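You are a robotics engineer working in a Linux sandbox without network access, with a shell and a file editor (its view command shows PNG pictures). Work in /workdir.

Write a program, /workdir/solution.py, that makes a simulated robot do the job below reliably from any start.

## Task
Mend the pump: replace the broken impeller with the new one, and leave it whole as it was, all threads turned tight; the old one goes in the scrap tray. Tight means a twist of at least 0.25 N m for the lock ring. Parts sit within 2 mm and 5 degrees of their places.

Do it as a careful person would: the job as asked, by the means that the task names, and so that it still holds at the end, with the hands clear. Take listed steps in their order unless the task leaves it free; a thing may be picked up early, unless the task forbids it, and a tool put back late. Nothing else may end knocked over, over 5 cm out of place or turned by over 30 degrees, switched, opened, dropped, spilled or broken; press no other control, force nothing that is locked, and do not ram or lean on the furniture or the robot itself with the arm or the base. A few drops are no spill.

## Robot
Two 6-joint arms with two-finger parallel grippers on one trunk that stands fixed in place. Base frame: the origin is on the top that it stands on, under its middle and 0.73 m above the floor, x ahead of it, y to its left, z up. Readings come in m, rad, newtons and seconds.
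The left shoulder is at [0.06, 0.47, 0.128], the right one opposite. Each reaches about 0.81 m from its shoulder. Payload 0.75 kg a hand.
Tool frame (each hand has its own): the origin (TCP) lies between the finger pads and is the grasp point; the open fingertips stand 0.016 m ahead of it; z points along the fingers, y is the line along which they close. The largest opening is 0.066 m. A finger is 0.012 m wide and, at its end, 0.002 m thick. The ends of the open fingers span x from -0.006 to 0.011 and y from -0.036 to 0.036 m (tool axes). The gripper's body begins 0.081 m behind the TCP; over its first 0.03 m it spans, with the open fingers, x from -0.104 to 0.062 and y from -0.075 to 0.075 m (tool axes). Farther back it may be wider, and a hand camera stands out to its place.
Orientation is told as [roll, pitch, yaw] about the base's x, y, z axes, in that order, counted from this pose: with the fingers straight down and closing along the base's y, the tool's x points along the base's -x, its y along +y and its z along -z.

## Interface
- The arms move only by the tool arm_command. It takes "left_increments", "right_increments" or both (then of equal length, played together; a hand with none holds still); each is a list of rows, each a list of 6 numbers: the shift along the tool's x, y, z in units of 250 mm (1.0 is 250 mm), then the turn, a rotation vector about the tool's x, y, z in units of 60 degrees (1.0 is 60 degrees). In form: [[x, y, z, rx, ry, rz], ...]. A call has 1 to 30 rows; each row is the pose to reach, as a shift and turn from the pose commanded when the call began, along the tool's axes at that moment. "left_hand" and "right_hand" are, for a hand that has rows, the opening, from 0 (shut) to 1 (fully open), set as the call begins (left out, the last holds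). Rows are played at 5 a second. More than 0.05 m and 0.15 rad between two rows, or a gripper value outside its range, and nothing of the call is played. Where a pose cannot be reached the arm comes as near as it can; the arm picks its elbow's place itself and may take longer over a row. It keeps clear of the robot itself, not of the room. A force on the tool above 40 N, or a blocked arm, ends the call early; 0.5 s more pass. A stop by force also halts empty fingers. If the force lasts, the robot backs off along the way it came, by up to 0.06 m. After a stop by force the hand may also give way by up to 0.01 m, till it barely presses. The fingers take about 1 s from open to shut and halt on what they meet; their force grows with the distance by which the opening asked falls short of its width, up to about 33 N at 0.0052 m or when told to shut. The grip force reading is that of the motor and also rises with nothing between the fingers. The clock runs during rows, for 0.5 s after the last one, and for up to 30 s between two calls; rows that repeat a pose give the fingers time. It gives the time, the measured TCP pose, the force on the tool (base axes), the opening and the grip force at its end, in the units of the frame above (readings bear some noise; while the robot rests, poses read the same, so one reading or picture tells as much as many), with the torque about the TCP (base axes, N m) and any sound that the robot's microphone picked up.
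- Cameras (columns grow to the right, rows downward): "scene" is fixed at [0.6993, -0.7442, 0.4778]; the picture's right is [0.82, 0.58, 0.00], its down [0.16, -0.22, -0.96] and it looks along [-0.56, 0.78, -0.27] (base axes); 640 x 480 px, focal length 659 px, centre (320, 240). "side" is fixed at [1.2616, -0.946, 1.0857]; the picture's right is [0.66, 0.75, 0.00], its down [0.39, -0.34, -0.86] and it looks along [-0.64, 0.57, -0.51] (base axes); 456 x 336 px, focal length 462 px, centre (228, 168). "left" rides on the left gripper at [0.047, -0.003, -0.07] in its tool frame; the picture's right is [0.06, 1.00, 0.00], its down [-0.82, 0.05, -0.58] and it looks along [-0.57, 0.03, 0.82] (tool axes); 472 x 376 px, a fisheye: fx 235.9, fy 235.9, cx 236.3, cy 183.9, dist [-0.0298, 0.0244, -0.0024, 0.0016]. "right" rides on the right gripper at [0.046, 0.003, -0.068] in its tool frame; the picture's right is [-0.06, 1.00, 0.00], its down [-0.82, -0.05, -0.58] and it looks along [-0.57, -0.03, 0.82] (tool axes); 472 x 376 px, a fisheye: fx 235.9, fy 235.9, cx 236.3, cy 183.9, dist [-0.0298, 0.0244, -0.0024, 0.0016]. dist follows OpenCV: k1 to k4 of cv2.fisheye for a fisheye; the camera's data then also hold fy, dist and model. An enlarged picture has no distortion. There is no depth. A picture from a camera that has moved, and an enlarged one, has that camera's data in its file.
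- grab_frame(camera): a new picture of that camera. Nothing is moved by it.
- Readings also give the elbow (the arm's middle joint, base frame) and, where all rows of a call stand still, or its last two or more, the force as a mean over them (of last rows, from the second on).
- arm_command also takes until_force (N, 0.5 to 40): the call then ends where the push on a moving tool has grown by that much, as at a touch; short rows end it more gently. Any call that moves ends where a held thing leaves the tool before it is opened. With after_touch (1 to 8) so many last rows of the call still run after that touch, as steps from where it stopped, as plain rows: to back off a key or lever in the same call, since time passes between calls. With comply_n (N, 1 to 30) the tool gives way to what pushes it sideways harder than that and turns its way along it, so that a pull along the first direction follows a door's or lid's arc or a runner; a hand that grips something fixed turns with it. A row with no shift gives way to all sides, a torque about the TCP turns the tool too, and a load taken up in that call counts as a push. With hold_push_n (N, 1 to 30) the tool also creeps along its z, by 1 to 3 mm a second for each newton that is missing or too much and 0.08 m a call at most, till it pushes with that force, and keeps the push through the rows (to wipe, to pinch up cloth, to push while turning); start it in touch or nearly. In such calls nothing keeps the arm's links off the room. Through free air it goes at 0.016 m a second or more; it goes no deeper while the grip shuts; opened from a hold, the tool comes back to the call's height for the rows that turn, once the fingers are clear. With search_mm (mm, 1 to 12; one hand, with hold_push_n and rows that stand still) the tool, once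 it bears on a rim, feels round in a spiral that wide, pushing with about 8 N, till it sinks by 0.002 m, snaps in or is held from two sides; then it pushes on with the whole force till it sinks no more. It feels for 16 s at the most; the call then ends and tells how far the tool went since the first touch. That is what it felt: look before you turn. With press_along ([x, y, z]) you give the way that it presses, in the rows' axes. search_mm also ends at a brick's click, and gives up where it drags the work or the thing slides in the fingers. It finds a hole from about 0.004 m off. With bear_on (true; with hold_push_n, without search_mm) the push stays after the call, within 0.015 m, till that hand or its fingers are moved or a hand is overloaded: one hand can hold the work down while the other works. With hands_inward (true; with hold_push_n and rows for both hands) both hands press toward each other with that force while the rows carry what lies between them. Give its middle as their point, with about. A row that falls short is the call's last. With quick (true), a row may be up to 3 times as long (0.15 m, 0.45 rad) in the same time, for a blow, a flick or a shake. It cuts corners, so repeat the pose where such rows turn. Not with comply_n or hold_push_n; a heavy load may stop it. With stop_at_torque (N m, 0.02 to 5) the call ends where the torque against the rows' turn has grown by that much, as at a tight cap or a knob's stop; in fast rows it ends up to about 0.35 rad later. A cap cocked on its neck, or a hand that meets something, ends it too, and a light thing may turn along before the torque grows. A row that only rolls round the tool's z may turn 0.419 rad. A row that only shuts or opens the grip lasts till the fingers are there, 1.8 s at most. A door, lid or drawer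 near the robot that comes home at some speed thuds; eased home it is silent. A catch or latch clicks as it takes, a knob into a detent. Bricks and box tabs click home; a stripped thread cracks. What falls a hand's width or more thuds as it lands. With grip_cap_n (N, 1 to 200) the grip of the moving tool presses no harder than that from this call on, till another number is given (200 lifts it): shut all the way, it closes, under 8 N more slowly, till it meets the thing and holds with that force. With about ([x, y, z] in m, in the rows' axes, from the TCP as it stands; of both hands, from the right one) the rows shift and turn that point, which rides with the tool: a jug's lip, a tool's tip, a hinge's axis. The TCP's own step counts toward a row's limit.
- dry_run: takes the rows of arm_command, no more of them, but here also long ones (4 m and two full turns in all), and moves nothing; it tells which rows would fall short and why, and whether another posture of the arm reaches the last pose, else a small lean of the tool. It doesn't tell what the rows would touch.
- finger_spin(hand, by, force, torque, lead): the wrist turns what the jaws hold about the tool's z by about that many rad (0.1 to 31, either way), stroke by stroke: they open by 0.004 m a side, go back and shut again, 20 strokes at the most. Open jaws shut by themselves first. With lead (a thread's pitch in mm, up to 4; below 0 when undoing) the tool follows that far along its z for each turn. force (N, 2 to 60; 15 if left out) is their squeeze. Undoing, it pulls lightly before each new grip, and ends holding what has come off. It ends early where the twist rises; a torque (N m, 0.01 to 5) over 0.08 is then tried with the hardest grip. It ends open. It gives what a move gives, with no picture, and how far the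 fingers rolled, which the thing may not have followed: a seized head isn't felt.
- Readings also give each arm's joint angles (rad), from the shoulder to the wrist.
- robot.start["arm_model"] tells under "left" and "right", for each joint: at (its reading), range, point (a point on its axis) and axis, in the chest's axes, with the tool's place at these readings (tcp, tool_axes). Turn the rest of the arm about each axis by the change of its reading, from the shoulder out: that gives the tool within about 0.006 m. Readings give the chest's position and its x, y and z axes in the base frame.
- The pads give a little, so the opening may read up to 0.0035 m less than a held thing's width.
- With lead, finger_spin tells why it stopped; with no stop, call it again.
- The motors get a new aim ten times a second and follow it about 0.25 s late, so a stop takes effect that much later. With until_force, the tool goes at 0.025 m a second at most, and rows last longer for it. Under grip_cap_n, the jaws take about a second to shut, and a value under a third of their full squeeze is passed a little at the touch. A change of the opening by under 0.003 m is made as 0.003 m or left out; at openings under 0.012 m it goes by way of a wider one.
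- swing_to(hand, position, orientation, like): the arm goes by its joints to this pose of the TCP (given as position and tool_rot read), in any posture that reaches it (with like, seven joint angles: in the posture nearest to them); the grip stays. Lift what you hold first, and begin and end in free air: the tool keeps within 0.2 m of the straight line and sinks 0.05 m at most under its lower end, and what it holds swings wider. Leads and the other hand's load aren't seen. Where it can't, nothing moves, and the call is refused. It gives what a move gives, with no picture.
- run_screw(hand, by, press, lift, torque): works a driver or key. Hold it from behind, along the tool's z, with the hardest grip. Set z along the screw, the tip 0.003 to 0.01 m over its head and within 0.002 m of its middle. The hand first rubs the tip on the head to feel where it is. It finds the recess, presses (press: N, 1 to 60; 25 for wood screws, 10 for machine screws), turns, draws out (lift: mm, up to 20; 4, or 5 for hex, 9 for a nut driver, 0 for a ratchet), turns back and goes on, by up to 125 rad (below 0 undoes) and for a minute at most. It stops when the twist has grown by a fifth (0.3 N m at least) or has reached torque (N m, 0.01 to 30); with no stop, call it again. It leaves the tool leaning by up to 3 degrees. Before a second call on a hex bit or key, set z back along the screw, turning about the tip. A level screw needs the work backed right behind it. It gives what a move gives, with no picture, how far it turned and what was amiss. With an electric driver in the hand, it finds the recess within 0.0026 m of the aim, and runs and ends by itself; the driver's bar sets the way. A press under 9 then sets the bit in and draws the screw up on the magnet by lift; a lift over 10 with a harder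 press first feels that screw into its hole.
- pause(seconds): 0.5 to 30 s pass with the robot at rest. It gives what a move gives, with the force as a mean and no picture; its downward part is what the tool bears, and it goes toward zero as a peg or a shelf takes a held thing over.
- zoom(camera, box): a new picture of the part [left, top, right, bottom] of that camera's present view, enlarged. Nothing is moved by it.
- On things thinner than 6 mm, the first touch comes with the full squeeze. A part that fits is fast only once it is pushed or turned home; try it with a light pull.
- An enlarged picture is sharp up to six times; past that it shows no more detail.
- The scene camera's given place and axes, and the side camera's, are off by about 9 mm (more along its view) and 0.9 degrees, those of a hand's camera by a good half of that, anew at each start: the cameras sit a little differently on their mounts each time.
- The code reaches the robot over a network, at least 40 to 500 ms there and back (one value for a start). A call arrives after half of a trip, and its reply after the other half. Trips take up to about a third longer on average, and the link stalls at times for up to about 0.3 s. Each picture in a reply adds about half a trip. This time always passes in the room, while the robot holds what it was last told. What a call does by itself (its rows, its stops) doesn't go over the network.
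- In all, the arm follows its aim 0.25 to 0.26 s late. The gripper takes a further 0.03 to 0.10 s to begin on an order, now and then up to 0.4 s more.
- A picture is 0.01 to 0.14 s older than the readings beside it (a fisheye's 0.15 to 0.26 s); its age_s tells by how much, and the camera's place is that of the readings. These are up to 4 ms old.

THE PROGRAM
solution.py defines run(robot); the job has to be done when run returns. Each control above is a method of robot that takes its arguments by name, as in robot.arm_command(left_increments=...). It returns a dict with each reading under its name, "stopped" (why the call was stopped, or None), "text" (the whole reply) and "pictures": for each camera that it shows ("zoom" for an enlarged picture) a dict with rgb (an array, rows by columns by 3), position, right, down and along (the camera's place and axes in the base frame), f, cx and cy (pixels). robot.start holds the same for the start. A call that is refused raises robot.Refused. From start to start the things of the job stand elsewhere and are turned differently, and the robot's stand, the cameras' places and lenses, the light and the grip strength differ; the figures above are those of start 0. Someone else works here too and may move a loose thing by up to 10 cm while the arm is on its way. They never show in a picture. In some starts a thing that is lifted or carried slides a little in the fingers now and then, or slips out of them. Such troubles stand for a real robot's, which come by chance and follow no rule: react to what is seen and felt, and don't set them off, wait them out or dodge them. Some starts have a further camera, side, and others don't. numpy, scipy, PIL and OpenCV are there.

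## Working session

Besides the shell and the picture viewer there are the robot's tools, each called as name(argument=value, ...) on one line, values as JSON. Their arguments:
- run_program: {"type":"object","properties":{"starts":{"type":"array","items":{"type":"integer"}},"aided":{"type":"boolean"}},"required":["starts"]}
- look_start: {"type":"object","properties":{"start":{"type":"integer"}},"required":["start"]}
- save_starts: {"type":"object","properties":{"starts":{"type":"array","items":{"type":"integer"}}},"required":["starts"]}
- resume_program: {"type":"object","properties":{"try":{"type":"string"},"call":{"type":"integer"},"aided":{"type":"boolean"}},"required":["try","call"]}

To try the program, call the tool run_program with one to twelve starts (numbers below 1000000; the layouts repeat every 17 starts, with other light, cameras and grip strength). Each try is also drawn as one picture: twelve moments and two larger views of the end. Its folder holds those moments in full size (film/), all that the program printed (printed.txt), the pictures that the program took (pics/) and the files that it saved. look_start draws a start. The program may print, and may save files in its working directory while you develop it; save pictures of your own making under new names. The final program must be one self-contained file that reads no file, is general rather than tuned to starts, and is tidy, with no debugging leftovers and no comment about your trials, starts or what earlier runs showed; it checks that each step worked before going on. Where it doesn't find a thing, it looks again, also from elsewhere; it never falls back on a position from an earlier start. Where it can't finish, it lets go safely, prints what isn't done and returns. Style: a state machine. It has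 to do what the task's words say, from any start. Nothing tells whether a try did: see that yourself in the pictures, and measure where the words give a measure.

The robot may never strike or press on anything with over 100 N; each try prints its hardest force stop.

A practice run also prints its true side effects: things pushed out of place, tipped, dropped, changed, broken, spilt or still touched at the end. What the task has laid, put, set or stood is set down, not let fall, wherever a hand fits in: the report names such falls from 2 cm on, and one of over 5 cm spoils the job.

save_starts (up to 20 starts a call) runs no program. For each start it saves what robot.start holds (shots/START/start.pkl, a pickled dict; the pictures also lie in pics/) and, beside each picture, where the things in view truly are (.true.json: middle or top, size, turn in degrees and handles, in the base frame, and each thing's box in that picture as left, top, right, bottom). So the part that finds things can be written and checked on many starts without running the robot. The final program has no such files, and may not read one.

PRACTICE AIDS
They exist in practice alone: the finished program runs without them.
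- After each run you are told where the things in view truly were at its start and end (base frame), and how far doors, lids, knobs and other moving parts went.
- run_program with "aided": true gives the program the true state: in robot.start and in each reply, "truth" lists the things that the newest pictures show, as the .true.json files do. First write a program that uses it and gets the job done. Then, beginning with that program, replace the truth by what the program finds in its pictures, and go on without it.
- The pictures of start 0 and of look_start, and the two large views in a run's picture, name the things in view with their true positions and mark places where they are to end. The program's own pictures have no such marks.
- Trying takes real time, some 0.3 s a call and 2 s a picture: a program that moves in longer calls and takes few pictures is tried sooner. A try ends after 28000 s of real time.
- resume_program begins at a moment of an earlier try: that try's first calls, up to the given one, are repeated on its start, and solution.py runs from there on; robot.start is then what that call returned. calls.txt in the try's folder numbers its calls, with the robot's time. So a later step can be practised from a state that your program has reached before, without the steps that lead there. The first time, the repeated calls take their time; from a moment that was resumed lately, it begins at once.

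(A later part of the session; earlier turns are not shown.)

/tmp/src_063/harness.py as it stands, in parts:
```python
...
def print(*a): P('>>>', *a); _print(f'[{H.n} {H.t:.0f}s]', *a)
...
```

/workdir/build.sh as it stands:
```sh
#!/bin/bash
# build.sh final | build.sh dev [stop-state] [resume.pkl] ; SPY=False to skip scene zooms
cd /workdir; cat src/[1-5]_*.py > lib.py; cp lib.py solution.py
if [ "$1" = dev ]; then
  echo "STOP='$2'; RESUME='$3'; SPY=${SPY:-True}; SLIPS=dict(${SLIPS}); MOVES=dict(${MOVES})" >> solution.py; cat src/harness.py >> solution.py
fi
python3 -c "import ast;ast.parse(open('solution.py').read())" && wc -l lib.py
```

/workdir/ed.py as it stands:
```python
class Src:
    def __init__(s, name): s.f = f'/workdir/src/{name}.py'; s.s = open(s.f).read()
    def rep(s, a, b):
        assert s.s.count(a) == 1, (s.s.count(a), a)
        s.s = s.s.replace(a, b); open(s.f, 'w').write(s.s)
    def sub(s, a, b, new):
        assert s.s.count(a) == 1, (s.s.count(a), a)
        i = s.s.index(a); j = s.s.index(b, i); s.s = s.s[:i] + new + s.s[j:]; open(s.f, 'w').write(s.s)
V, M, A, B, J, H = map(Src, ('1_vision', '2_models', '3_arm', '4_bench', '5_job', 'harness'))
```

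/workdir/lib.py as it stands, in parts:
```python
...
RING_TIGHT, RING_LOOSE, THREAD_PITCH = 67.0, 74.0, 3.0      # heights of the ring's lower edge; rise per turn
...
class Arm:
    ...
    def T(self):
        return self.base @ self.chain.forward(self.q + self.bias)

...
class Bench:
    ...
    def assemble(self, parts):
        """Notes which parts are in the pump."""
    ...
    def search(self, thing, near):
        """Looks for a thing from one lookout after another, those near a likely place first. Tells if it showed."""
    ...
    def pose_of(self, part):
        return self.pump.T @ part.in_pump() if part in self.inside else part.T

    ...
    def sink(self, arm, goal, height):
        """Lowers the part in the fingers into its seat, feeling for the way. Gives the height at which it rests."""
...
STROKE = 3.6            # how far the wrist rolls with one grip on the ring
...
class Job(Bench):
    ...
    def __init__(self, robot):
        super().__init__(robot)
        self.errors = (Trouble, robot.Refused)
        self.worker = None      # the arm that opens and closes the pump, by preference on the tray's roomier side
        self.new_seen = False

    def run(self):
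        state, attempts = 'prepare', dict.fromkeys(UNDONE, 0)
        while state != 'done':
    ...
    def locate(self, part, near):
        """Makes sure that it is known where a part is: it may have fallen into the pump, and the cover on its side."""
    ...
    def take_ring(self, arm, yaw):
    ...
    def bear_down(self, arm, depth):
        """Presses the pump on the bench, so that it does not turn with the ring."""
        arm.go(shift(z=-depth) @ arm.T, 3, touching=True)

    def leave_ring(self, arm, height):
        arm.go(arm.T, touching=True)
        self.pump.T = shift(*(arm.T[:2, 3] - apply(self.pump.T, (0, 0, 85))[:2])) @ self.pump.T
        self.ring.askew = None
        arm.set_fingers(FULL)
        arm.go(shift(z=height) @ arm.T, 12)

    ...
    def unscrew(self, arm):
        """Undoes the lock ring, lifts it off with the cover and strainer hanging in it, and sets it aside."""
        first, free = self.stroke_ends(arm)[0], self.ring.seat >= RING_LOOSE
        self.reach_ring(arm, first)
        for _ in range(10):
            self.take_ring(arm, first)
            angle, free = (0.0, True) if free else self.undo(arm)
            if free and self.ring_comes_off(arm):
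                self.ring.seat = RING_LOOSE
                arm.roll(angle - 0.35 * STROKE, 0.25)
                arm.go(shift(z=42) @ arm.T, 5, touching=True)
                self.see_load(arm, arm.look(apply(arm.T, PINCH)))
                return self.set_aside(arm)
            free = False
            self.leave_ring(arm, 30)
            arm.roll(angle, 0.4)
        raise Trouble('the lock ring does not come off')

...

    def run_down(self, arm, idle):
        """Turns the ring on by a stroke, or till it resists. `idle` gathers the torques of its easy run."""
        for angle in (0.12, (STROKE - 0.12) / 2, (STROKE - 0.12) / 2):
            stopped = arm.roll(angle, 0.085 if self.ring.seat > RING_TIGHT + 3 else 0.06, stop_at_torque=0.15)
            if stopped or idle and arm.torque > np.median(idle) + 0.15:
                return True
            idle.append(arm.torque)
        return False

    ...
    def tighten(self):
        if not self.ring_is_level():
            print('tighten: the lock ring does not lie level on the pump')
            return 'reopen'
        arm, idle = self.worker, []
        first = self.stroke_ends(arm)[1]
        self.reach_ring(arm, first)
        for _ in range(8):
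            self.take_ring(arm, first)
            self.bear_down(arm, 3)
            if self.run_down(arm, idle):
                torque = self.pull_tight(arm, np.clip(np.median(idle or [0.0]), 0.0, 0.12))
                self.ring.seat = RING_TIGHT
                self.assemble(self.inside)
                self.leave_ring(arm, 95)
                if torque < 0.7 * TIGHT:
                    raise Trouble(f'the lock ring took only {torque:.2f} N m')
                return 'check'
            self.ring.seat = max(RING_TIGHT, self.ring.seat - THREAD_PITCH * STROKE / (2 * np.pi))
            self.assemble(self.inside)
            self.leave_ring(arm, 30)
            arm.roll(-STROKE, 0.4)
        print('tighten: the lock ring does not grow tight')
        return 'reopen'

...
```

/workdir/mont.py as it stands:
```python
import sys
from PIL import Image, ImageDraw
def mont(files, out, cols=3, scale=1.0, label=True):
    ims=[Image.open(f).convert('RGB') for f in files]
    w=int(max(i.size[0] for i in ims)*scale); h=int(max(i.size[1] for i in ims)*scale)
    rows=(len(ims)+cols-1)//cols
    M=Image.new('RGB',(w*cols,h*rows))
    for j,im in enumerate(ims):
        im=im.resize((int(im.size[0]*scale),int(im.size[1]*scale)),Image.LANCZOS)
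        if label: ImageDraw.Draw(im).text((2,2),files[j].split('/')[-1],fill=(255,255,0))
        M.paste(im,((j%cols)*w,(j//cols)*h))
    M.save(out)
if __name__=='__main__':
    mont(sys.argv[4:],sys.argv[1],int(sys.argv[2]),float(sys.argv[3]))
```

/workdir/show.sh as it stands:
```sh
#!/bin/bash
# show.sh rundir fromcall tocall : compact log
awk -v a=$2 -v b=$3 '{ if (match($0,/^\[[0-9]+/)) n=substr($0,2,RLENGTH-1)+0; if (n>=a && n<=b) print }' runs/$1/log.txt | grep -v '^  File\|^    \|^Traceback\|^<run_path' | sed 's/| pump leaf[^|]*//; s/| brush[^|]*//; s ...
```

```bash
cd /workdir && ./show.sh 065_start425 335 440 230 | grep -v "see_pump\|settled" | head -80
```

```text
[338 630s] lowered cover rest 0.1 xy [-0.1 -0.1] f [1.1, -2.3, 5.4]
[342 636s] TRUTH released body [185. 50.] 90.0 | new impel [ 0 0 56] t0 | wear plat [ 0 0 80] t0 | sealing r [-1 0 81] t0 | pump cove [ -1 -1 105] t0 | lock ring [ -6 1 103] t0 | inlet str [ -1 -1 133] t0 | broken im [-37 217 36] 
[344 638s] see_inside cover 0.73 d [-0. -0.4 -0.3 -0.1 0.3 0. ] [174.6 50.5 83.7] t0.2 y-1
[344 638s] colour 373 0.95
[344 638s] see_inside cover 0.73 d [-0. -0.4 -0.3 -0.1 0.3 0. ] [174.6 50.5 83.7] t0.2 y-1
[344 638s] colour 373 0.95
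[344 638s] inspected cover (array([ 0. , -0.4, -0.3]), (0.4))
[344 638s] ===== tighten cpu 58
[346 642s] see_inside lock ring 0.18 d [ 0.5 1.1 -1.6 -1.4 0.5 0. ] [175.8 51.8 72.3] t1.1 y-2
[346 642s] see_inside lock ring 0.18 d [ 0.5 1.1 -1.6 -1.4 0.5 0. ] [175.8 51.8 72.3] t1.1 y-2
[346 642s] see_inside lock ring 0.48 d [ 0.7 -0.9 5.5 -8.7 -0.4 0. ] [174.4 44.3 81. ] t11.8 y-2
[346 642s] colour 37 0.89
[346 642s] see_inside lock ring 0.44 d [ -4.8 -0.2 -0.1 -11.9 -5.5 -0. ] [167.2 43.7 77. ] t5.2 y-1
[346 642s] colour 42 0.88
[346 642s] see_inside lock ring 0.41 d [ 0.5 -1. 3.8 -9.6 -1.9 -0.1] [170.8 46.6 76.8] t6.5 y-2
[346 642s] see_inside lock ring 0.50 d [-0.1 -0. -4.6 7.7 7.1 -0. ] [167.2 54.4 90.2] t10.6 y-2
[346 642s] colour 60 0.85
[348 650s] see_inside lock ring 0.37 d [ 0.4 -1.5 1.4 0.2 0.2 0. ] [176.2 48.9 75.1] t0.7 y-0
[348 650s] see_inside lock ring 0.37 d [ 0.4 -1.5 1.4 0.2 0.2 0. ] [176.2 48.9 75.1] t0.7 y-0
[348 650s] see_inside lock ring 0.57 d [-5.8 1.4 9.2 1.8 -3.5 -0. ] [170.8 50.3 83. ] t12.1 y-1
[348 650s] colour 55 0.95
[348 650s] see_inside lock ring 0.52 d [ 1. 0.2 3.3 3.1 -5. 0. ] [177.4 47.5 77.7] t17.6 y-0
[348 650s] colour 56 0.96
[348 650s] see_inside lock ring 0.67 d [-2.1 0.5 2.1 -1.3 -2. 0. ] [172. 50.4 86.6] t2.2 y-0
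[348 650s] colour 56 0.96
[348 650s] see_inside lock ring 0.57 d [-4.4 4.3 11. -6.8 -3. -0. ] [171. 50.8 84.2] t9.1 y-0
[348 650s] colour 56 0.95
[348 650s] inspected lock ring (array([-4.2, 0.3, 12.9]), (2.4))
[356 672s] closed lock ring w 58.0 hold [-3.6 -0. -0.3]
[360 684s] stroke end tq -0.04 [173.6 50. 109.2] t179.5 y-123
[361 684s] TRUTH stroke body [185. 50.] 90.0 | new impel [ 0 0 56] t0 | wear plat [-1 0 80] t0 | sealing r [-1 0 81] t0 | pump cove [ -1 0 105] t0 | lock ring [-3 0 99] t1 | inlet str [ -1 0 133] t0 | broken im [-37 217 36] t0 
[378 711s] closed lock ring w 58.4 hold [-2.9 -0. -1.3]
[380 714s] STOP stopped in row 2 (left hand): the torque grew by the amount asked; the commanded pose is now the measured one
[380 714s] snug tq -0.08 idle 0.12 [176.6 50.4 97.1] t179.9 y80
[393 729s] tight 0.26 [176.8 49.9 97.1] t179.4 y47
[393 729s] stroke end tq 0.22 [176.8 49.9 97.1] t179.4 y47
[394 729s] TRUTH stroke body [185. 50.] 90.0 | new impel [ 0 0 56] t0 | wear plat [ 0 0 80] t0 | sealing r [ 0 0 81] t0 | pump cove [ -1 0 105] t0 | slip ring [-1 0 91] t0 | lock ring [-1 -1 82] t0 | inlet str [ -1 0 133] t0 | bro
[397 736s] >>> tighten: the lock ring took only 0.26 N m
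[397 736s] Traceback (most recent call last):

[398 736s] TRUTH trouble body [185. 50.] 90.0 | new impel [ 0 0 56] t0 | wear plat [ 0 0 80] t0 | sealing r [ 0 0 81] t0 | pump cove [ -1 0 105] t0 | slip ring [-1 0 91] t0 | lock ring [ 0 -1 82] t0 | inlet str [ -1 0 133] t0 | br
[398 736s] ===== tighten cpu 70
[400 742s] see_inside lock ring 0.82 d [-0. -0.2 0.2 -0.8 -0.3 -0. ] [176.5 49.5 66.6] t1.2 y-0
[400 742s] colour 39 0.97
[400 742s] see_inside lock ring 0.82 d [-0. -0.2 0.2 -0.8 -0.3 -0. ] [176.5 49.5 66.6] t1.2 y-0
[400 742s] colour 39 0.97
[400 742s] inspected lock ring (array([-0. , -0.2, 0.2]), (0.9))
[410 765s] closed lock ring w 58.6 hold [-3.6 0. 1.1]
[412 768s] STOP stopped in row 2 (left hand): the torque grew by the amount asked; the commanded pose is now the measured one
[412 768s] snug tq -0.06 idle 0.00 [177.3 49.9 94.5] t179.7 y81
[425 783s] tight 0.39 [176.8 49.6 94.4] t179.0 y50
[425 783s] stroke end tq 0.15 [176.8 49.6 94.4] t179.0 y50
[426 783s] TRUTH stroke body [185. 50.] 90.0 | new impel [ 0 0 56] t0 | wear plat [ 0 0 80] t0 | sealing r [-1 -1 81] t0 | pump cove [ -1 0 105] t0 | slip ring [-1 0 91] t0 | lock ring [-1 -1 82] t0 | inlet str [ -1 0 133] t0 | br
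[429 790s] ===== check cpu 73
[431 796s] see_inside lock ring 0.79 d [ 0.1 -0.4 0.3 -0.9 -0.3 -0. ] [176.3 49.4 66.9] t1.2 y-0
[431 796s] colour 37 1.0
[431 796s] see_inside lock ring 0.79 d [ 0.1 -0.4 0.3 -0.9 -0.3 -0. ] [176.3 49.4 66.9] t1.2 y-0
[431 796s] colour 37 1.0
[431 796s] inspected lock ring (array([ 0.1, -0.3, 0.3]), (1.0))
[433 800s] see_inside cover 0.77 d [-0.1 -0.3 -0.2 -0.1 0.4 0. ] [175.6 49.7 83.1] t0.2 y-0
[433 800s] colour 387 0.95
[433 800s] see_inside cover 0.77 d [-0.1 -0.3 -0.2 -0.1 0.4 0. ] [175.6 49.7 83.1] t0.2 y-0
[433 800s] colour 387 0.95
[433 800s] inspected cover (array([-0. , -0.3, -0.2]), (0.4))
[434 807s] >>> The pump is mended.
[434 807s] >>> end cpu 78
```

```bash
cd /workdir && ./show.sh 065_start425 348 396 330 | tail -42; sed -n 225,320p runs/065_start425/calls.txt | cut -c1-170
```

```text
[348 650s] see_pump pump 0.52 d [ 0.5 -0.5 -0.3 0.4 -0. 1.4] [175.8 50.9 -0.3] t0.4 y-0
[348 650s] see_inside lock ring 0.37 d [ 0.4 -1.5 1.4 0.2 0.2 0. ] [176.2 48.9 75.1] t0.7 y-0
[348 650s] see_inside lock ring 0.37 d [ 0.4 -1.5 1.4 0.2 0.2 0. ] [176.2 48.9 75.1] t0.7 y-0
[348 650s] see_inside lock ring 0.57 d [-5.8 1.4 9.2 1.8 -3.5 -0. ] [170.8 50.3 83. ] t12.1 y-1
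[348 650s] colour 55 0.95
[348 650s] see_inside lock ring 0.52 d [ 1. 0.2 3.3 3.1 -5. 0. ] [177.4 47.5 77.7] t17.6 y-0
[348 650s] colour 56 0.96
[348 650s] see_inside lock ring 0.67 d [-2.1 0.5 2.1 -1.3 -2. 0. ] [172. 50.4 86.6] t2.2 y-0
[348 650s] colour 56 0.96
[348 650s] see_inside lock ring 0.57 d [-4.4 4.3 11. -6.8 -3. -0. ] [171. 50.8 84.2] t9.1 y-0
[348 650s] colour 56 0.95
[348 650s] inspected lock ring (array([-4.2, 0.3, 12.9]), (2.4))
[350 660s] see_pump pump 0.72 d [ 0.6 0.5 -0. 0.5 -0. 0. ] [176.4 51.5 -0. ] t0.5 y-0
[352 664s] see_pump pump 0.68 d [ 0.2 -0.4 0.2 0.7 -0. 0. ] [176.6 51.3 0.2] t0.7 y-0
[353 667s] settled [ 0.6 0.3 -0.6]
[356 672s] closed lock ring w 58.0 hold [-3.6 -0. -0.3]
[360 684s] stroke end tq -0.04 [173.6 50. 109.2] t179.5 y-123
[361 684s] TRUTH stroke body [185. 50.] 90.0 | new impel [ 0 0 56] t0 | wear plat [-1 0 80] t0 | sealing r [-1 0 81] t0 | pump cove [ -1 0 105] t0 | lock ring [-3 0 99] t1 | inlet str [ -1 0 133] t0 | broken im [-37 217 36] t0 
[368 694s] see_pump pump 0.57 d [ 2.9 1. 0.3 0.1 -0.1 0.1] [176.7 51.2 0.3] t0.2 y0
[371 700s] settled [-0.7 -0.5 -0.4]
[376 708s] settled [-0. 0.8 -1.2]
[378 711s] closed lock ring w 58.4 hold [-2.9 -0. -1.3]
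[380 714s] STOP stopped in row 2 (left hand): the torque grew by the amount asked; the commanded pose is now the measured one
[380 714s] snug tq -0.08 idle 0.12 [176.6 50.4 97.1] t179.9 y80
[393 729s] tight 0.26 [176.8 49.9 97.1] t179.4 y47
[393 729s] stroke end tq 0.22 [176.8 49.9 97.1] t179.4 y47
[394 729s] TRUTH stroke body [185. 50.] 90.0 | new impel [ 0 0 56] t0 | wear plat [ 0 0 80] t0 | sealing r [ 0 0 81] t0 | pump cove [ -1 0 105] t0 | slip ring [-1 0 91] t0 | lock ring [-1 -1 82] t0 | inlet str [ -1 0 133] t0 | broken im [-37 217 36] t0 
225 410.7 s zoom
226 414.2 s arm_command
227 414.3 s zoom
228 420.8 s arm_command
229 421.0 s zoom
230 428.6 s arm_command
231 428.8 s zoom
232 431.9 s arm_command
233 434.9 s arm_command
234 435.1 s zoom
235 438.9 s arm_command
236 439.0 s zoom
237 442.3 s arm_command
238 442.4 s zoom
239 447.1 s arm_command
240 447.3 s grab_frame
241 450.4 s arm_command
242 450.6 s grab_frame
243 451.0 s zoom
244 454.3 s arm_command
245 456.4 s arm_command
246 456.5 s zoom
247 459.0 s arm_command
248 459.1 s zoom
249 460.8 s arm_command
250 463.3 s arm_command
251 463.4 s zoom
252 465.4 s arm_command
253 466.9 s arm_command
254 468.3 s arm_command
255 469.3 s arm_command
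256 472.2 s arm_command
257 472.4 s zoom
258 473.0 s zoom
259 476.0 s arm_command
260 479.7 s arm_command
261 481.7 s arm_command
262 481.9 s zoom
263 485.4 s arm_command
264 485.5 s zoom
265 488.7 s arm_command
266 491.0 s arm_command
267 493.0 s arm_command
268 495.1 s arm_command
269 497.4 s arm_command
270 499.5 s arm_command
271 501.5 s arm_command
272 503.8 s arm_command
273 505.9 s arm_command
274 507.3 s arm_command
275 509.6 s arm_command
276 512.1 s arm_command
277 512.2 s zoom
278 517.6 s arm_command
279 522.2 s arm_command
280 522.4 s zoom
281 526.0 s arm_command
282 529.2 s arm_command
283 529.4 s zoom
284 531.9 s arm_command
285 532.0 s zoom
286 533.7 s arm_command
287 535.8 s arm_command
288 536.0 s zoom
289 537.7 s arm_command
290 539.2 s arm_command
291 540.2 s arm_command
292 543.1 s arm_command
293 543.2 s zoom
294 544.0 s zoom
295 546.9 s arm_command
296 551.6 s arm_command
297 551.8 s zoom
298 555.6 s arm_command
299 555.7 s zoom
300 558.2 s arm_command
301 560.3 s arm_command
302 562.3 s arm_command
303 564.6 s arm_command
304 566.9 s arm_command
305 569.1 s arm_command
306 571.2 s arm_command
307 572.7 s arm_command
308 574.3 s arm_command
309 576.6 s arm_command
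310 577.9 s arm_command
311 578.0 s zoom
312 580.4 s arm_command
313 580.5 s zoom
314 583.3 s arm_command
315 586.0 s arm_command
316 586.2 s zoom
317 589.1 s arm_command
318 589.2 s zoom
319 591.9 s arm_command
320 594.8 s arm_command
```

```bash
cd /workdir && ls runs/065_start425/s0*.jpg; grep -h "snug\|  tight\|stroke end" runs/064_start423/log.txt runs/066_start426/log.txt runs/067_start432/log.txt runs/068_start434/log.txt runs/063_start424/log.txt
```

```text
runs/065_start425/s0149_picked.jpg
runs/065_start425/s0166_released.jpg
runs/065_start425/s0182_picked.jpg
runs/065_start425/s0194_released.jpg
runs/065_start425/s0209_picked.jpg
runs/065_start425/s0221_released.jpg
runs/065_start425/s0258_picked.jpg
runs/065_start425/s0277_released.jpg
runs/065_start425/s0294_picked.jpg
runs/065_start425/s0311_released.jpg
runs/065_start425/s0326_picked.jpg
runs/065_start425/s0342_released.jpg
runs/065_start425/s0361_stroke.jpg
runs/065_start425/s0394_stroke.jpg
runs/065_start425/s0398_trouble.jpg
runs/065_start425/s0426_stroke.jpg
[382 766s]   stroke end tq 0.07 [128.6  50.5  96.9] t179.3 y-129
[398 798s]   stroke end tq 0.07 [129.2  51.3  96.5] t179.7 y-129
[414 829s]   stroke end tq 0.06 [128.6  50.6  94.5] t179.6 y-129
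[432 867s]   stroke end tq 0.04 [128.   50.   93.3] t179.8 y-129
[449 898s]   snug tq -0.25 idle 0.07 [127.5  50.4  93.8] t179.7 y-6
[454 905s]   tight 0.51 [127.5  50.5  93.5] t179.8 y-11
[454 905s]   stroke end tq 0.58 [127.5  50.5  93.5] t179.8 y-11
[381 811s]   stroke end tq 0.05 [182.9   2.2  99.8] t179.3 y-124
[398 847s]   stroke end tq 0.06 [182.4   1.4  94.7] t179.1 y-124
[416 884s]   stroke end tq 0.03 [183.2   2.   94.5] t179.3 y-124
[439 933s]   stroke end tq 0.06 [183.2   1.4  93.2] t178.9 y-124
[462 976s]   snug tq -0.26 idle 0.06 [182.2   0.6  91.5] t179.3 y-6
[471 988s]   tight 0.54 [181.9   1.1  90.1] t179.5 y-17
[471 988s]   stroke end tq 0.60 [181.9   1.1  90.1] t179.5 y-17
[370 683s]   stroke end tq 0.11 [189.4  56.5  97.5] t179.3 y-120
[388 716s]   stroke end tq 0.08 [189.5  56.6  96.9] t179.6 y-121
[405 748s]   stroke end tq 0.08 [189.6  56.7  94.5] t179.4 y-120
[423 784s]   stroke end tq 0.04 [189.3  56.5  92.2] t179.4 y-121
[439 812s]   snug tq -0.26 idle 0.05 [191.   57.3  92. ] t179.3 y0
[444 818s]   tight 0.55 [191.1  57.2  91.4] t178.8 y-5
[444 818s]   stroke end tq 0.60 [191.1  57.2  91.4] t178.8 y-5
[404 782s]   stroke end tq 0.04 [179.6  49.2  97.3] t179.2 y-123
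[422 816s]   stroke end tq 0.08 [179.4  49.1  98.3] t179.4 y-122
[438 848s]   stroke end tq 0.01 [179.5  48.8  92.8] t179.3 y-123
[455 885s]   stroke end tq 0.01 [179.4  48.6  92.5] t179.2 y-122
[470 913s]   snug tq -0.20 idle 0.07 [178.1  48.3  90.5] t179.5 y-6
[478 923s]   tight 0.56 [178.9  48.3  89.1] t179.2 y-17
[478 923s]   stroke end tq 0.62 [178.9  48.3  89.1] t179.2 y-17
[372 670s]   stroke end tq 0.05 [135.1  49.   97.8] t179.3 y-129
[388 699s]   stroke end tq 0.09 [135.7  49.8  96.3] t179.6 y-128
[404 727s]   stroke end tq 0.06 [135.   48.9  94.8] t179.7 y-128
[420 760s]   stroke end tq 0.09 [136.   50.4  92.6] t179.3 y-128
[435 785s]   snug tq -0.31 idle 0.07 [134.9  48.8  93.3] t179.4 y-7
[440 790s]   tight 0.57 [134.7  48.9  93. ] t179.7 y-11
[440 790s]   stroke end tq 0.64 [134.7  48.9  93. ] t179.7 y-11
```

```bash
cd /workdir/runs/065_start425 && python3 ../../mont.py /tmp/m.png 3 1 s0342_released.jpg s0361_stroke.jpg m0368*.jpg s0394_stroke.jpg s0426_stroke.jpg m0431_*see_inside.jpg; grep -n "" log.txt | sed -n '/^\([0-9]*\):\[360 /,/^\([0-9]*\):\[381 /p' | cut -c1-250; ls pics | tail -30; sed -n 240,262p calls.txt >/dev/null; awk '$1>=355 && $1<=398' calls.txt
```

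```text
195:[360 684s]   stroke end tq -0.04 [173.6  50.  109.2] t179.5 y-123
196:[361 684s]    TRUTH stroke body [185.  50.] 90.0 | new impel [ 0  0 56] t0 | wear plat [-1  0 80] t0 | sealing r [-1  0 81] t0 | pump cove [ -1   0 105] t0 | lock ring [-3  0 99] t1 | inlet str [ -1   0 133] t0 | broken im [-37 217  36] t0 | pump
197:[368 694s]   see_pump pump 0.57 d [ 2.9  1.   0.3  0.1 -0.1  0.1] [176.7  51.2   0.3] t0.2 y0
198:[371 700s]   settled [-0.7 -0.5 -0.4]
199:[376 708s]   settled [-0.   0.8 -1.2]
200:[378 711s]   closed lock ring w 58.4 hold [-2.9 -0.  -1.3]
201:[380 714s] STOP stopped in row 2 (left hand): the torque grew by the amount asked; the commanded pose is now the measured one
202:[380 714s]   snug tq -0.08 idle 0.12 [176.6  50.4  97.1] t179.9 y80
203:[393 729s]   tight 0.26 [176.8  49.9  97.1] t179.4 y47
204:[393 729s]   stroke end tq 0.22 [176.8  49.9  97.1] t179.4 y47
205:[394 729s]    TRUTH stroke body [185.  50.] 90.0 | new impel [ 0  0 56] t0 | wear plat [ 0  0 80] t0 | sealing r [ 0  0 81] t0 | pump cove [ -1   0 105] t0 | slip ring [-1  0 91] t0 | lock ring [-1 -1 82] t0 | inlet str [ -1   0 133] t0 | broken 
206:[397 736s] >>> tighten: the lock ring took only 0.26 N m
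207:[397 736s] Traceback (most recent call last):
208:  File "solution.py", line 1324, in run
209:    state = getattr(self, state)()
210:  File "solution.py", line 1788, in g
211:    out = f(self, *a, **k)
212:  File "solution.py", line 1686, in tighten
213:    raise Trouble(f'the lock ring took only {torque:.2f} N m')
214:<run_path>.Trouble: the lock ring took only 0.26 N m
215:
216:[398 736s]    TRUTH trouble body [185.  50.] 90.0 | new impel [ 0  0 56] t0 | wear plat [ 0  0 80] t0 | sealing r [ 0  0 81] t0 | pump cove [ -1   0 105] t0 | slip ring [-1  0 91] t0 | lock ring [ 0 -1 82] t0 | inlet str [ -1   0 133] t0 | broken
217:[398 736s] ===== tighten cpu 70
218:[400 742s]   see_pump pump 0.59 d [-0.5 -0.1 -0.6 -0.2 -0.3 -0.4] [176.8  49.6  -0.6] t0.4 y-0
219:[400 742s]   see_inside lock ring 0.82 d [-0.  -0.2  0.2 -0.8 -0.3 -0. ] [176.5  49.5  66.6] t1.2 y-0
220:[400 742s]     colour 39 0.97
221:[400 742s]   see_inside lock ring 0.82 d [-0.  -0.2  0.2 -0.8 -0.3 -0. ] [176.5  49.5  66.6] t1.2 y-0
222:[400 742s]     colour 39 0.97
223:[400 742s]   inspected lock ring (array([-0. , -0.2,  0.2]), np.float64(0.9))
224:[403 753s]   see_pump pump 0.77 d [-0.   0.8  0.4  0.1  0.2  0.2] [176.2  50.8   0.4] t0.2 y-0
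225:[405 756s]   see_pump pump 0.64 d [0.5 0.1 0.5 0.1 0.2 0.2] [176.6  51.    0.5] t0.2 y0
226:[407 760s]   settled [-0.1  0.1 -1.6]
227:[410 765s]   closed lock ring w 58.6 hold [-3.6  0.   1.1]
228:[412 768s] STOP stopped in row 2 (left hand): the torque grew by the amount asked; the commanded pose is now the measured one
229:[412 768s]   snug tq -0.06 idle 0.00 [177.3  49.9  94.5] t179.7 y81
230:[425 783s]   tight 0.39 [176.8  49.6  94.4] t179.0 y50
231:[425 783s]   stroke end tq 0.15 [176.8  49.6  94.4] t179.0 y50
232:[426 783s]    TRUTH stroke body [185.  50.] 90.0 | new impel [ 0  0 56] t0 | wear plat [ 0  0 80] t0 | sealing r [-1 -1 81] t0 | pump cove [ -1   0 105] t0 | slip ring [-1  0 91] t0 | lock ring [-1 -1 82] t0 | inlet str [ -1   0 133] t0 | broken 
233:[429 790s] ===== check cpu 73
234:[431 796s]   see_pump pump 0.58 d [-0.7  0.4 -0.5 -0.  -0.4 -0.5] [176.6  49.8  -0.5] t0.4 y-0
235:[431 796s]   see_inside lock ring 0.79 d [ 0.1 -0.4  0.3 -0.9 -0.3 -0. ] [176.3  49.4  66.9] t1.2 y-0
236:[431 796s]     colour 37 1.0
237:[431 796s]   see_inside lock ring 0.79 d [ 0.1 -0.4  0.3 -0.9 -0.3 -0. ] [176.3  49.4  66.9] t1.2 y-0
238:[431 796s]     colour 37 1.0
239:[431 796s]   inspected lock ring (array([ 0.1, -0.3,  0.3]), np.float64(1.0))
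240:[433 800s]   see_pump pump 0.59 d [-0.1  0.2 -0.6 -0.  -0.3 -0. ] [176.5  50.   -0.6] t0.3 y-0
241:[433 800s]   see_inside cover 0.77 d [-0.1 -0.3 -0.2 -0.1  0.4  0. ] [175.6  49.7  83.1] t0.2 y-0
242:[433 800s]     colour 387 0.95
243:[433 800s]   see_inside cover 0.77 d [-0.1 -0.3 -0.2 -0.1  0.4  0. ] [175.6  49.7  83.1] t0.2 y-0
244:[433 800s]     colour 387 0.95
245:[433 800s]   inspected cover (array([-0. , -0.3, -0.2]), np.float64(0.4))
246:[434 807s] >>> The pump is mended.
247:[434 807s] >>> end cpu 78
390_zoom.json
390_zoom.png
392_zoom.json
392_zoom.png
394_zoom.json
394_zoom.png
397_zoom.json
397_zoom.png
399_zoom.json
399_zoom.png
408_zoom.json
408_zoom.png
415_zoom.json
415_zoom.png
442_zoom.json
442_zoom.png
447_zoom.json
447_zoom.png
449_zoom.json
449_zoom.png
452_zoom.json
452_zoom.png
454_zoom.json
454_zoom.png
476_zoom.json
476_zoom.png
481_zoom.json
481_zoom.png
483_zoom.json
483_zoom.png
355 670.5 s arm_command
356 671.5 s arm_command
357 673.0 s arm_command
358 674.1 s arm_command
359 679.0 s arm_command
360 683.9 s arm_command
361 684.0 s zoom
362 685.4 s arm_command
363 686.6 s arm_command
364 688.9 s arm_command
365 691.0 s arm_command
366 692.0 s arm_command
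367 693.5 s arm_command
368 693.6 s zoom
369 696.7 s arm_command
370 698.2 s arm_command
371 699.7 s arm_command
372 702.2 s arm_command
373 703.7 s arm_command
374 705.2 s arm_command
375 706.6 s arm_command
376 708.1 s arm_command
377 709.9 s arm_command
378 710.9 s arm_command
379 713.0 s arm_command
380 714.2 s arm_command
381 716.5 s arm_command
382 717.5 s arm_command
383 718.6 s arm_command
384 719.6 s arm_command
385 720.7 s arm_command
386 721.8 s arm_command
387 722.8 s arm_command
388 723.9 s arm_command
389 724.9 s arm_command
390 726.0 s arm_command
391 727.0 s arm_command
392 728.1 s arm_command
393 729.1 s arm_command
394 729.3 s zoom
395 730.6 s arm_command
396 732.7 s arm_command
397 736.0 s arm_command
398 736.2 s zoom
```

View /tmp/m.png

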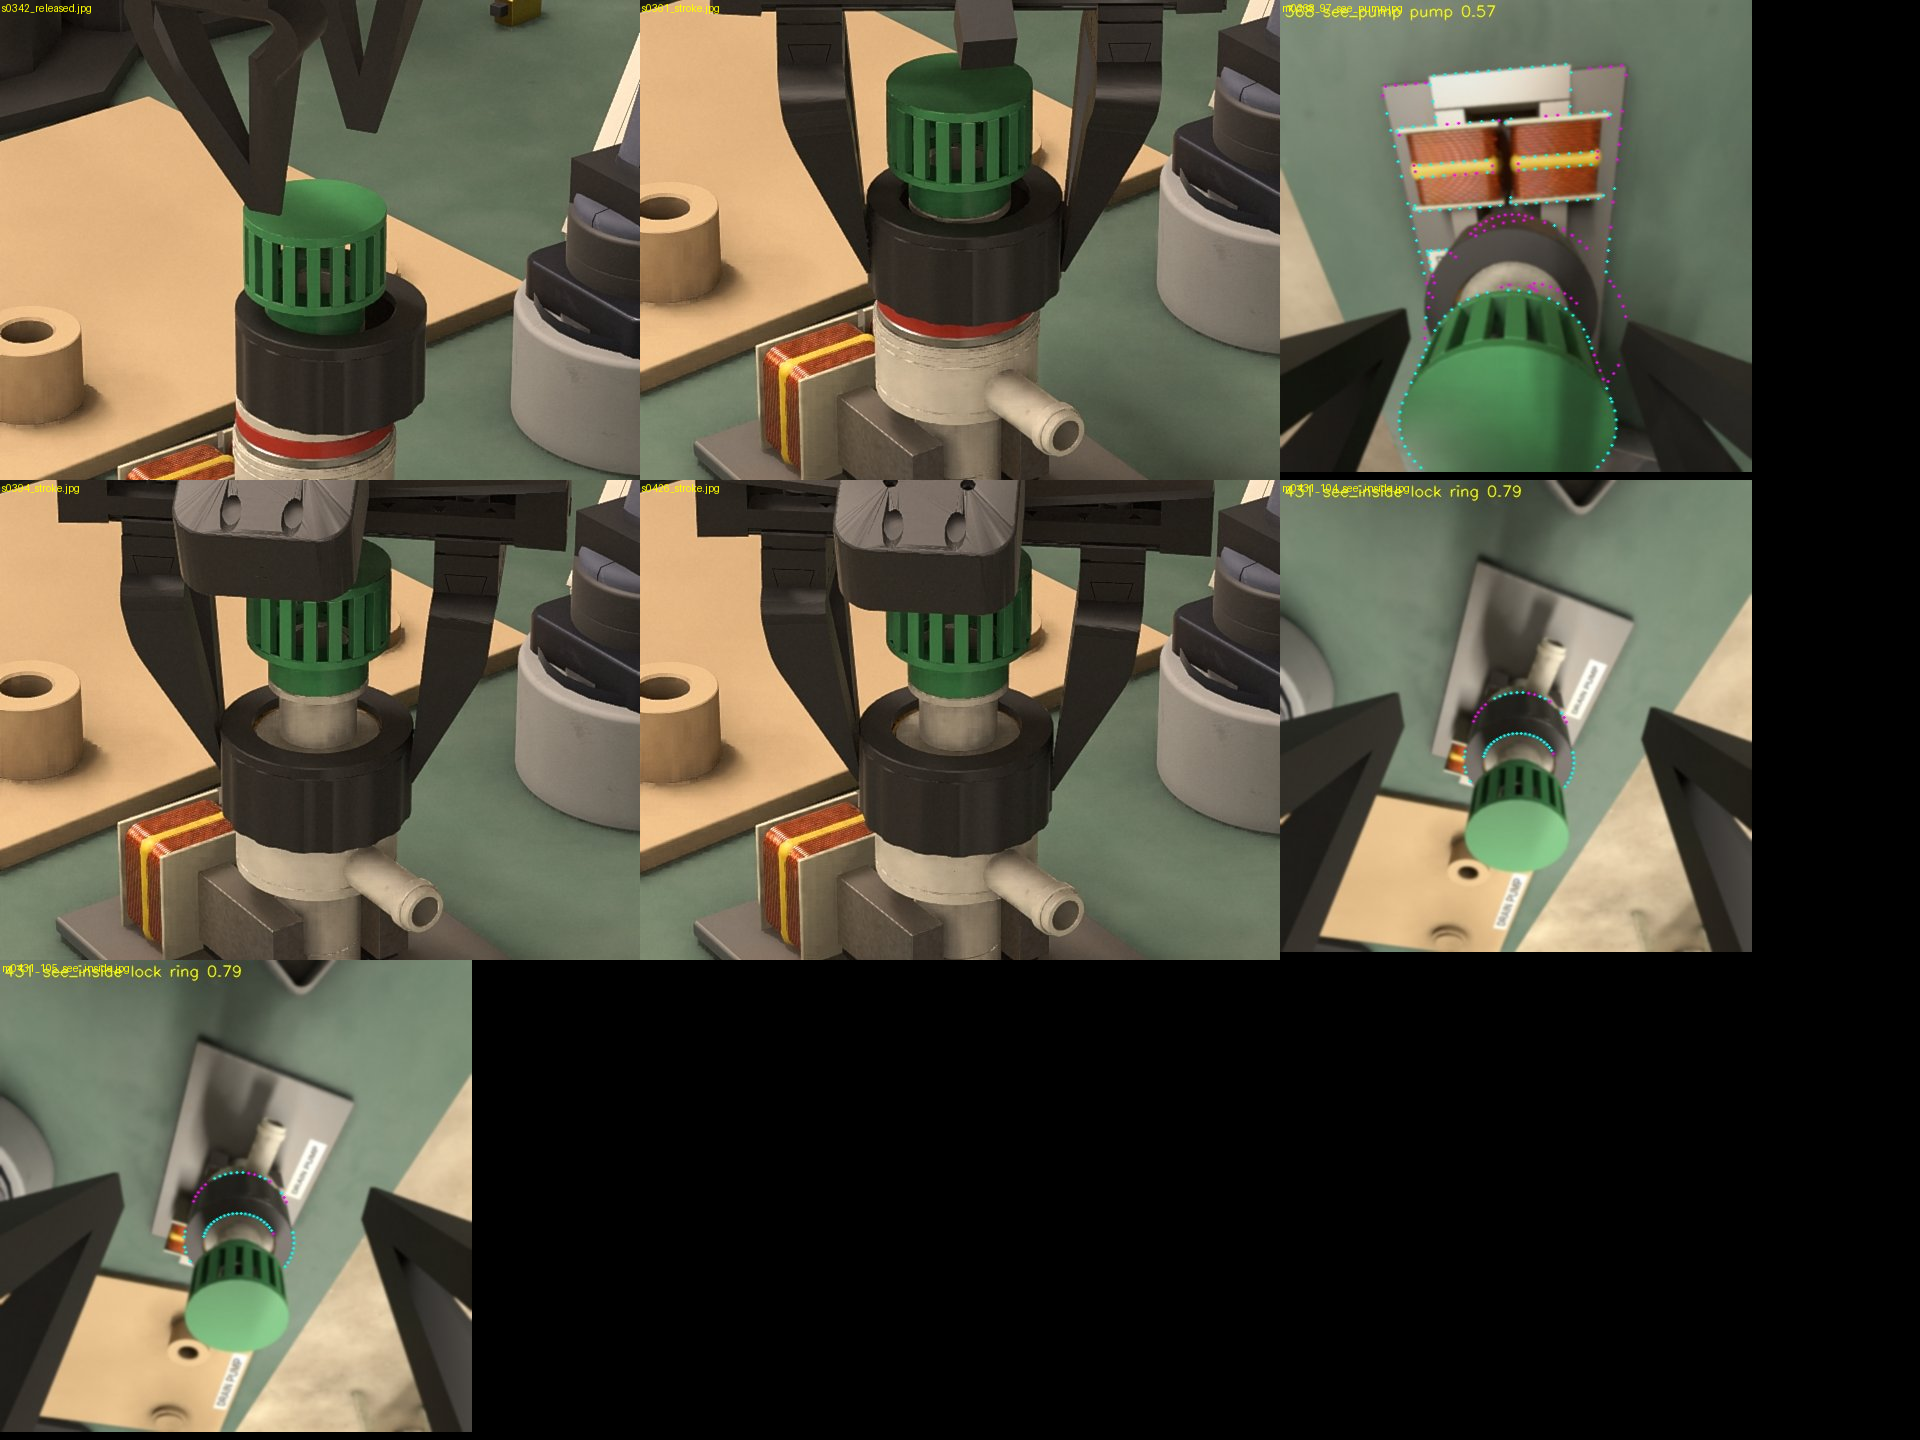

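```bash
cd /workdir && python3 - <<'E'
import glob,re
rows=[]
for f in sorted(glob.glob('runs/*/log.txt')):
    n=0; out=[]; st=None
    for l in open(f):
        if '===== ' in l:
            st=l.split('===== ')[1].split()[0]
            if st=='fit_top': n=0
        if st=='tighten':
            if 'stroke end' in l: n+=1
            if '  snug' in l: y0=re.search(r'y(-?\d+)\s*$',l); y0=y0 and int(y0.group(1))
            if '  tight ' in l:
                y1=re.search(r'y(-?\d+)\s*$',l); y1=y1 and int(y1.group(1))
                out.append((n,float(l.split('tight ')[1].split()[0]),(y0-y1+180)%360-180 if y0 is not None and y1 is not None else None))
            if 'inspected lock ring' in l:
                m=re.search(r'array\(\[(.*?)\]',l)
                if m:
                    v=[float(x) for x in m.group(1).split(',')]
                    if max(map(abs,v))>2: out.append(('askew',v))
    if out: rows.append((f.split('/')[1],out))
import collections
print(len(rows), collections.Counter(o[0] for r in rows for o in r[1]))
for r in rows:
    if len(r[1])>1 or r[1][0][0]!=4 or r[1][0][1]<0.5 or (r[1][0][2] or 0)>16: print(r)
E
```

```text
71 Counter({4: 69, 'askew': 3, 1: 1, 2: 1})
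('046_start27', [(4, 0.52, 17)])
('056_start411', [('askew', [-0.1, -2.2, -3.8])])
('057_start411', [('askew', [-0.9, -2.4, -3.0]), (4, 0.55, 5)])
('065_start425', [('askew', [-4.2, 0.3, 12.9]), (1, 0.26, 33), (2, 0.39, 31)])
```

```bash
cd /workdir && python3 - <<'E'
from ed import *
J.rep('''        self.new_seen = False

''','''        self.new_seen = False
        self.strokes = 0        # by which the ring has been run down since it was put on

''')
J.rep('''    def run_down(self, arm, idle):''','''    def seat_ring(self, arm):
        """Slides the ring to the middle and lowers it onto its thread, if it is caught on the cover."""
        if self.ring.askew is not None and self.ring.askew[2, 3] > 4:
            height, self.ring.askew = self.ring.askew[2, 3], None
            self.assemble(self.inside)
            self.sink(arm, self.pose_of(self.ring), height)

    def run_down(self, arm, idle):''')
J.rep('''        self.ring.seat = RING_LOOSE
        self.locate(self.cover, self.pump.T[:2, 3])
        if self.strainer''','''        self.ring.seat, self.strokes = RING_LOOSE, 0
        self.locate(self.cover, self.pump.T[:2, 3])
        if self.strainer''')
J.rep('''            self.take_ring(arm, first)
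            self.bear_down(arm, 3)
            if self.run_down(arm, idle):
''','''            self.take_ring(arm, first)
            self.seat_ring(arm)
            self.bear_down(arm, 3)
            if self.run_down(arm, idle):
                if self.strokes < 3:
                    self.leave_ring(arm, 95)
                    print('tighten: the lock ring resists too soon to be on its thread')
                    return 'reopen'
''')
J.rep('''            self.ring.seat = max(RING_TIGHT, self.ring.seat - THREAD_PITCH * STROKE / (2 * np.pi))
''','''            self.strokes += 1
            self.ring.seat = max(RING_TIGHT, self.ring.seat - THREAD_PITCH * STROKE / (2 * np.pi))
''')
E
ls runs/065_start425/*.pkl; ./build.sh dev '' /workdir/runs/065_start425/state_tighten_344.pkl
```

```text
runs/065_start425/state_check_429.pkl
runs/065_start425/state_fit_new_222.pkl
runs/065_start425/state_fit_plate_280.pkl
runs/065_start425/state_fit_top_313.pkl
runs/065_start425/state_open_top_119.pkl
runs/065_start425/state_remove_plate_167.pkl
runs/065_start425/state_scrap_old_195.pkl
runs/065_start425/state_tighten_344.pkl
runs/065_start425/state_tighten_398.pkl
1724 lib.py
```

resume_program(try="065_start425", call=344, aided=true)

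```text
start 425: the program ran to its end; ended at 863 s after 102 calls; force stops 0; side effects: none; picture: runs/069_start425/film.png
truly, at the start (base frame, m): new impeller middle [0.167, -0.095, 0.041], turned 113.0 degrees; pump cover middle [0.185, 0.05, 0.105], turned 90.0 degrees; slip ring middle [0.185, 0.05, 0.09], turned 90.0 degrees; lock ring middle [0.185, 0.05, 0.082], turned 90.0 degrees; inlet strainer middle [0.185, 0.05, 0.133], turned 90.0 degrees; scrap tray top [0.151, 0.262, 0.004], turned 66.0 degrees; scrap tray middle [0.151, 0.262, 0.018], turned 66.0 degrees; pump body middle [0.185, 0.05, 0.038], turned 90.0 degrees; pump parts board middle [0.13, -0.212, 0.019], turned 95.0 degrees
truly, at the end (base frame, m): new impeller middle [0.184, 0.05, 0.056], turned 112.0 degrees; pump cover middle [0.185, 0.051, 0.105], turned 69.0 degrees; slip ring middle [0.185, 0.05, 0.09], turned 66.0 degrees; lock ring middle [0.185, 0.05, 0.082], turned 64.0 degrees; inlet strainer middle [0.185, 0.051, 0.133], turned 69.0 degrees; broken impeller middle [0.148, 0.267, 0.036], turned 90.0 degrees; scrap tray top [0.151, 0.262, 0.004], turned 66.0 degrees; scrap tray middle [0.151, 0.262, 0.018], turned 66.0 degrees; pump parts board middle [0.13, -0.212, 0.019], turned 95.0 degrees; pump body middle [0.185, 0.05, 0.038], turned 90.0 degrees
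[446 863s] The pump is mended.
[446 863s] end cpu 18
```

```bash
cd /workdir && ./show.sh 069_start425 344 450 250 | grep -v "see_pump\|settled\|colour\|see_inside" | sed 's/| new impel.*| pump cove/| cover/; s/| broken.*//' | head -50; ./build.sh dev '' /workdir/runs/065_start425/state_tighten_398.pkl
```

```text
[345 0s] ===== tighten cpu 1
[349 648s] inspected lock ring (array([-4.1, 0.3, 13.1]), (2.7))
[357 669s] closed lock ring w 58.0 hold [-2.8 -0. -0.1]
[358 672s] lowered lock ring rest 12.9 xy [-4.5 0.5] f [-5.7, 5.0, 11.5]
[359 678s] stirred 2.0 12.9 -> 12.8 xy [-3.5 -1.2] f [-2.9, 6.2, 5.3]
[360 685s] stirred 3.0 12.8 -> 12.8 xy [-3.5 -1.4] f [-5.1, 9.3, 2.8]
[361 692s] stirred 4.0 12.8 -> 7.6 xy [-0. 0.4] f [-0.3, 3.0, -1.2]
[363 696s] lowered lock ring rest -0.6 xy [0.1 0.3] f [1.6, -0.3, 7.5]
[367 709s] stroke end tq 0.08 [176. 49. 97.5] t179.5 y-123
[368 709s] TRUTH stroke body [185. 50.] 90.0 | cover [ 0 1 105] t0 | slip ring [ 0 0 91] t0 | lock ring [ 0 0 88] t0 | inlet str [ 0 1 133] t0 
[379 728s] closed lock ring w 58.0 hold [-2.6 0. -1.1]
[383 740s] stroke end tq 0.08 [176. 48.9 95.7] t178.7 y-123
[384 740s] TRUTH stroke body [185. 50.] 90.0 | cover [ 0 1 105] t0 | slip ring [ 0 0 91] t0 | lock ring [ 0 0 86] t0 | inlet str [ 0 1 133] t0 
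[396 760s] closed lock ring w 58.2 hold [-3.3 0. -0.9]
[400 772s] stroke end tq 0.04 [176.1 49.3 94.6] t178.8 y-123
[401 772s] TRUTH stroke body [185. 50.] 90.0 | cover [ 0 1 105] t0 | slip ring [ 0 0 91] t0 | lock ring [ 0 0 84] t0 | inlet str [ 0 1 133] t0 
[412 791s] closed lock ring w 58.6 hold [-2.4 0. -1.8]
[416 807s] stroke end tq 0.06 [175.8 49.1 91.7] t179.0 y-123
[417 807s] TRUTH stroke body [185. 50.] 90.0 | cover [ 0 1 105] t0 | slip ring [ 0 0 91] t0 | lock ring [ 0 0 83] t0 | inlet str [ 0 1 133] t0 
[429 826s] closed lock ring w 58.8 hold [-3.4 0. 0.6]
[432 835s] STOP stopped in row 24 (left hand): the torque grew by the amount asked; the commanded pose is now the measured one
[432 835s] snug tq -0.28 idle 0.07 [177.1 50.4 93.1] t179.4 y-1
[437 841s] tight 0.51 [177.2 50.4 92.8] t178.7 y-6
[437 841s] stroke end tq 0.58 [177.2 50.4 92.8] t178.7 y-6
[438 841s] TRUTH stroke body [185. 50.] 90.0 | cover [ 0 1 105] t0 | slip ring [ 0 0 90] t0 | lock ring [ 0 0 82] t0 | inlet str [ 0 1 133] t0 
[441 848s] ===== check cpu 13
[443 853s] inspected lock ring (array([ 0.1, -0.2, 0. ]), (1.1))
[445 856s] inspected cover (array([-0.1, 0.2, 0.1]), (0.2))
[446 863s] >>> The pump is mended.
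[446 863s] >>> end cpu 18
1724 lib.py
```

resume_program(try="065_start425", call=398, aided=true)

```text
start 425: the program ran to its end; ended at 1477 s after 356 calls; force stops 0; side effects: none; picture: runs/070_start425/film.png
truly, at the start (base frame, m): new impeller middle [0.167, -0.095, 0.041], turned 113.0 degrees; pump cover middle [0.185, 0.05, 0.105], turned 90.0 degrees; slip ring middle [0.185, 0.05, 0.09], turned 90.0 degrees; lock ring middle [0.185, 0.05, 0.082], turned 90.0 degrees; inlet strainer middle [0.185, 0.05, 0.133], turned 90.0 degrees; scrap tray top [0.151, 0.262, 0.004], turned 66.0 degrees; scrap tray middle [0.151, 0.262, 0.018], turned 66.0 degrees; pump body middle [0.185, 0.05, 0.038], turned 90.0 degrees; pump parts board middle [0.13, -0.212, 0.019], turned 95.0 degrees
truly, at the end (base frame, m): pump cover middle [0.185, 0.049, 0.105], turned -116.0 degrees; slip ring middle [0.185, 0.049, 0.09], turned -153.0 degrees; lock ring middle [0.185, 0.05, 0.082], turned 155.0 degrees; inlet strainer middle [0.185, 0.049, 0.133], turned -122.0 degrees; broken impeller middle [0.148, 0.267, 0.036], turned 90.0 degrees; scrap tray top [0.151, 0.262, 0.004], turned 66.0 degrees; scrap tray middle [0.151, 0.262, 0.018], turned 66.0 degrees; pump parts board middle [0.13, -0.212, 0.019], turned 95.0 degrees
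[533 1046s] tighten: the lock ring does not grow tight
[754 1477s] The pump is mended.
[754 1477s] end cpu 47
```

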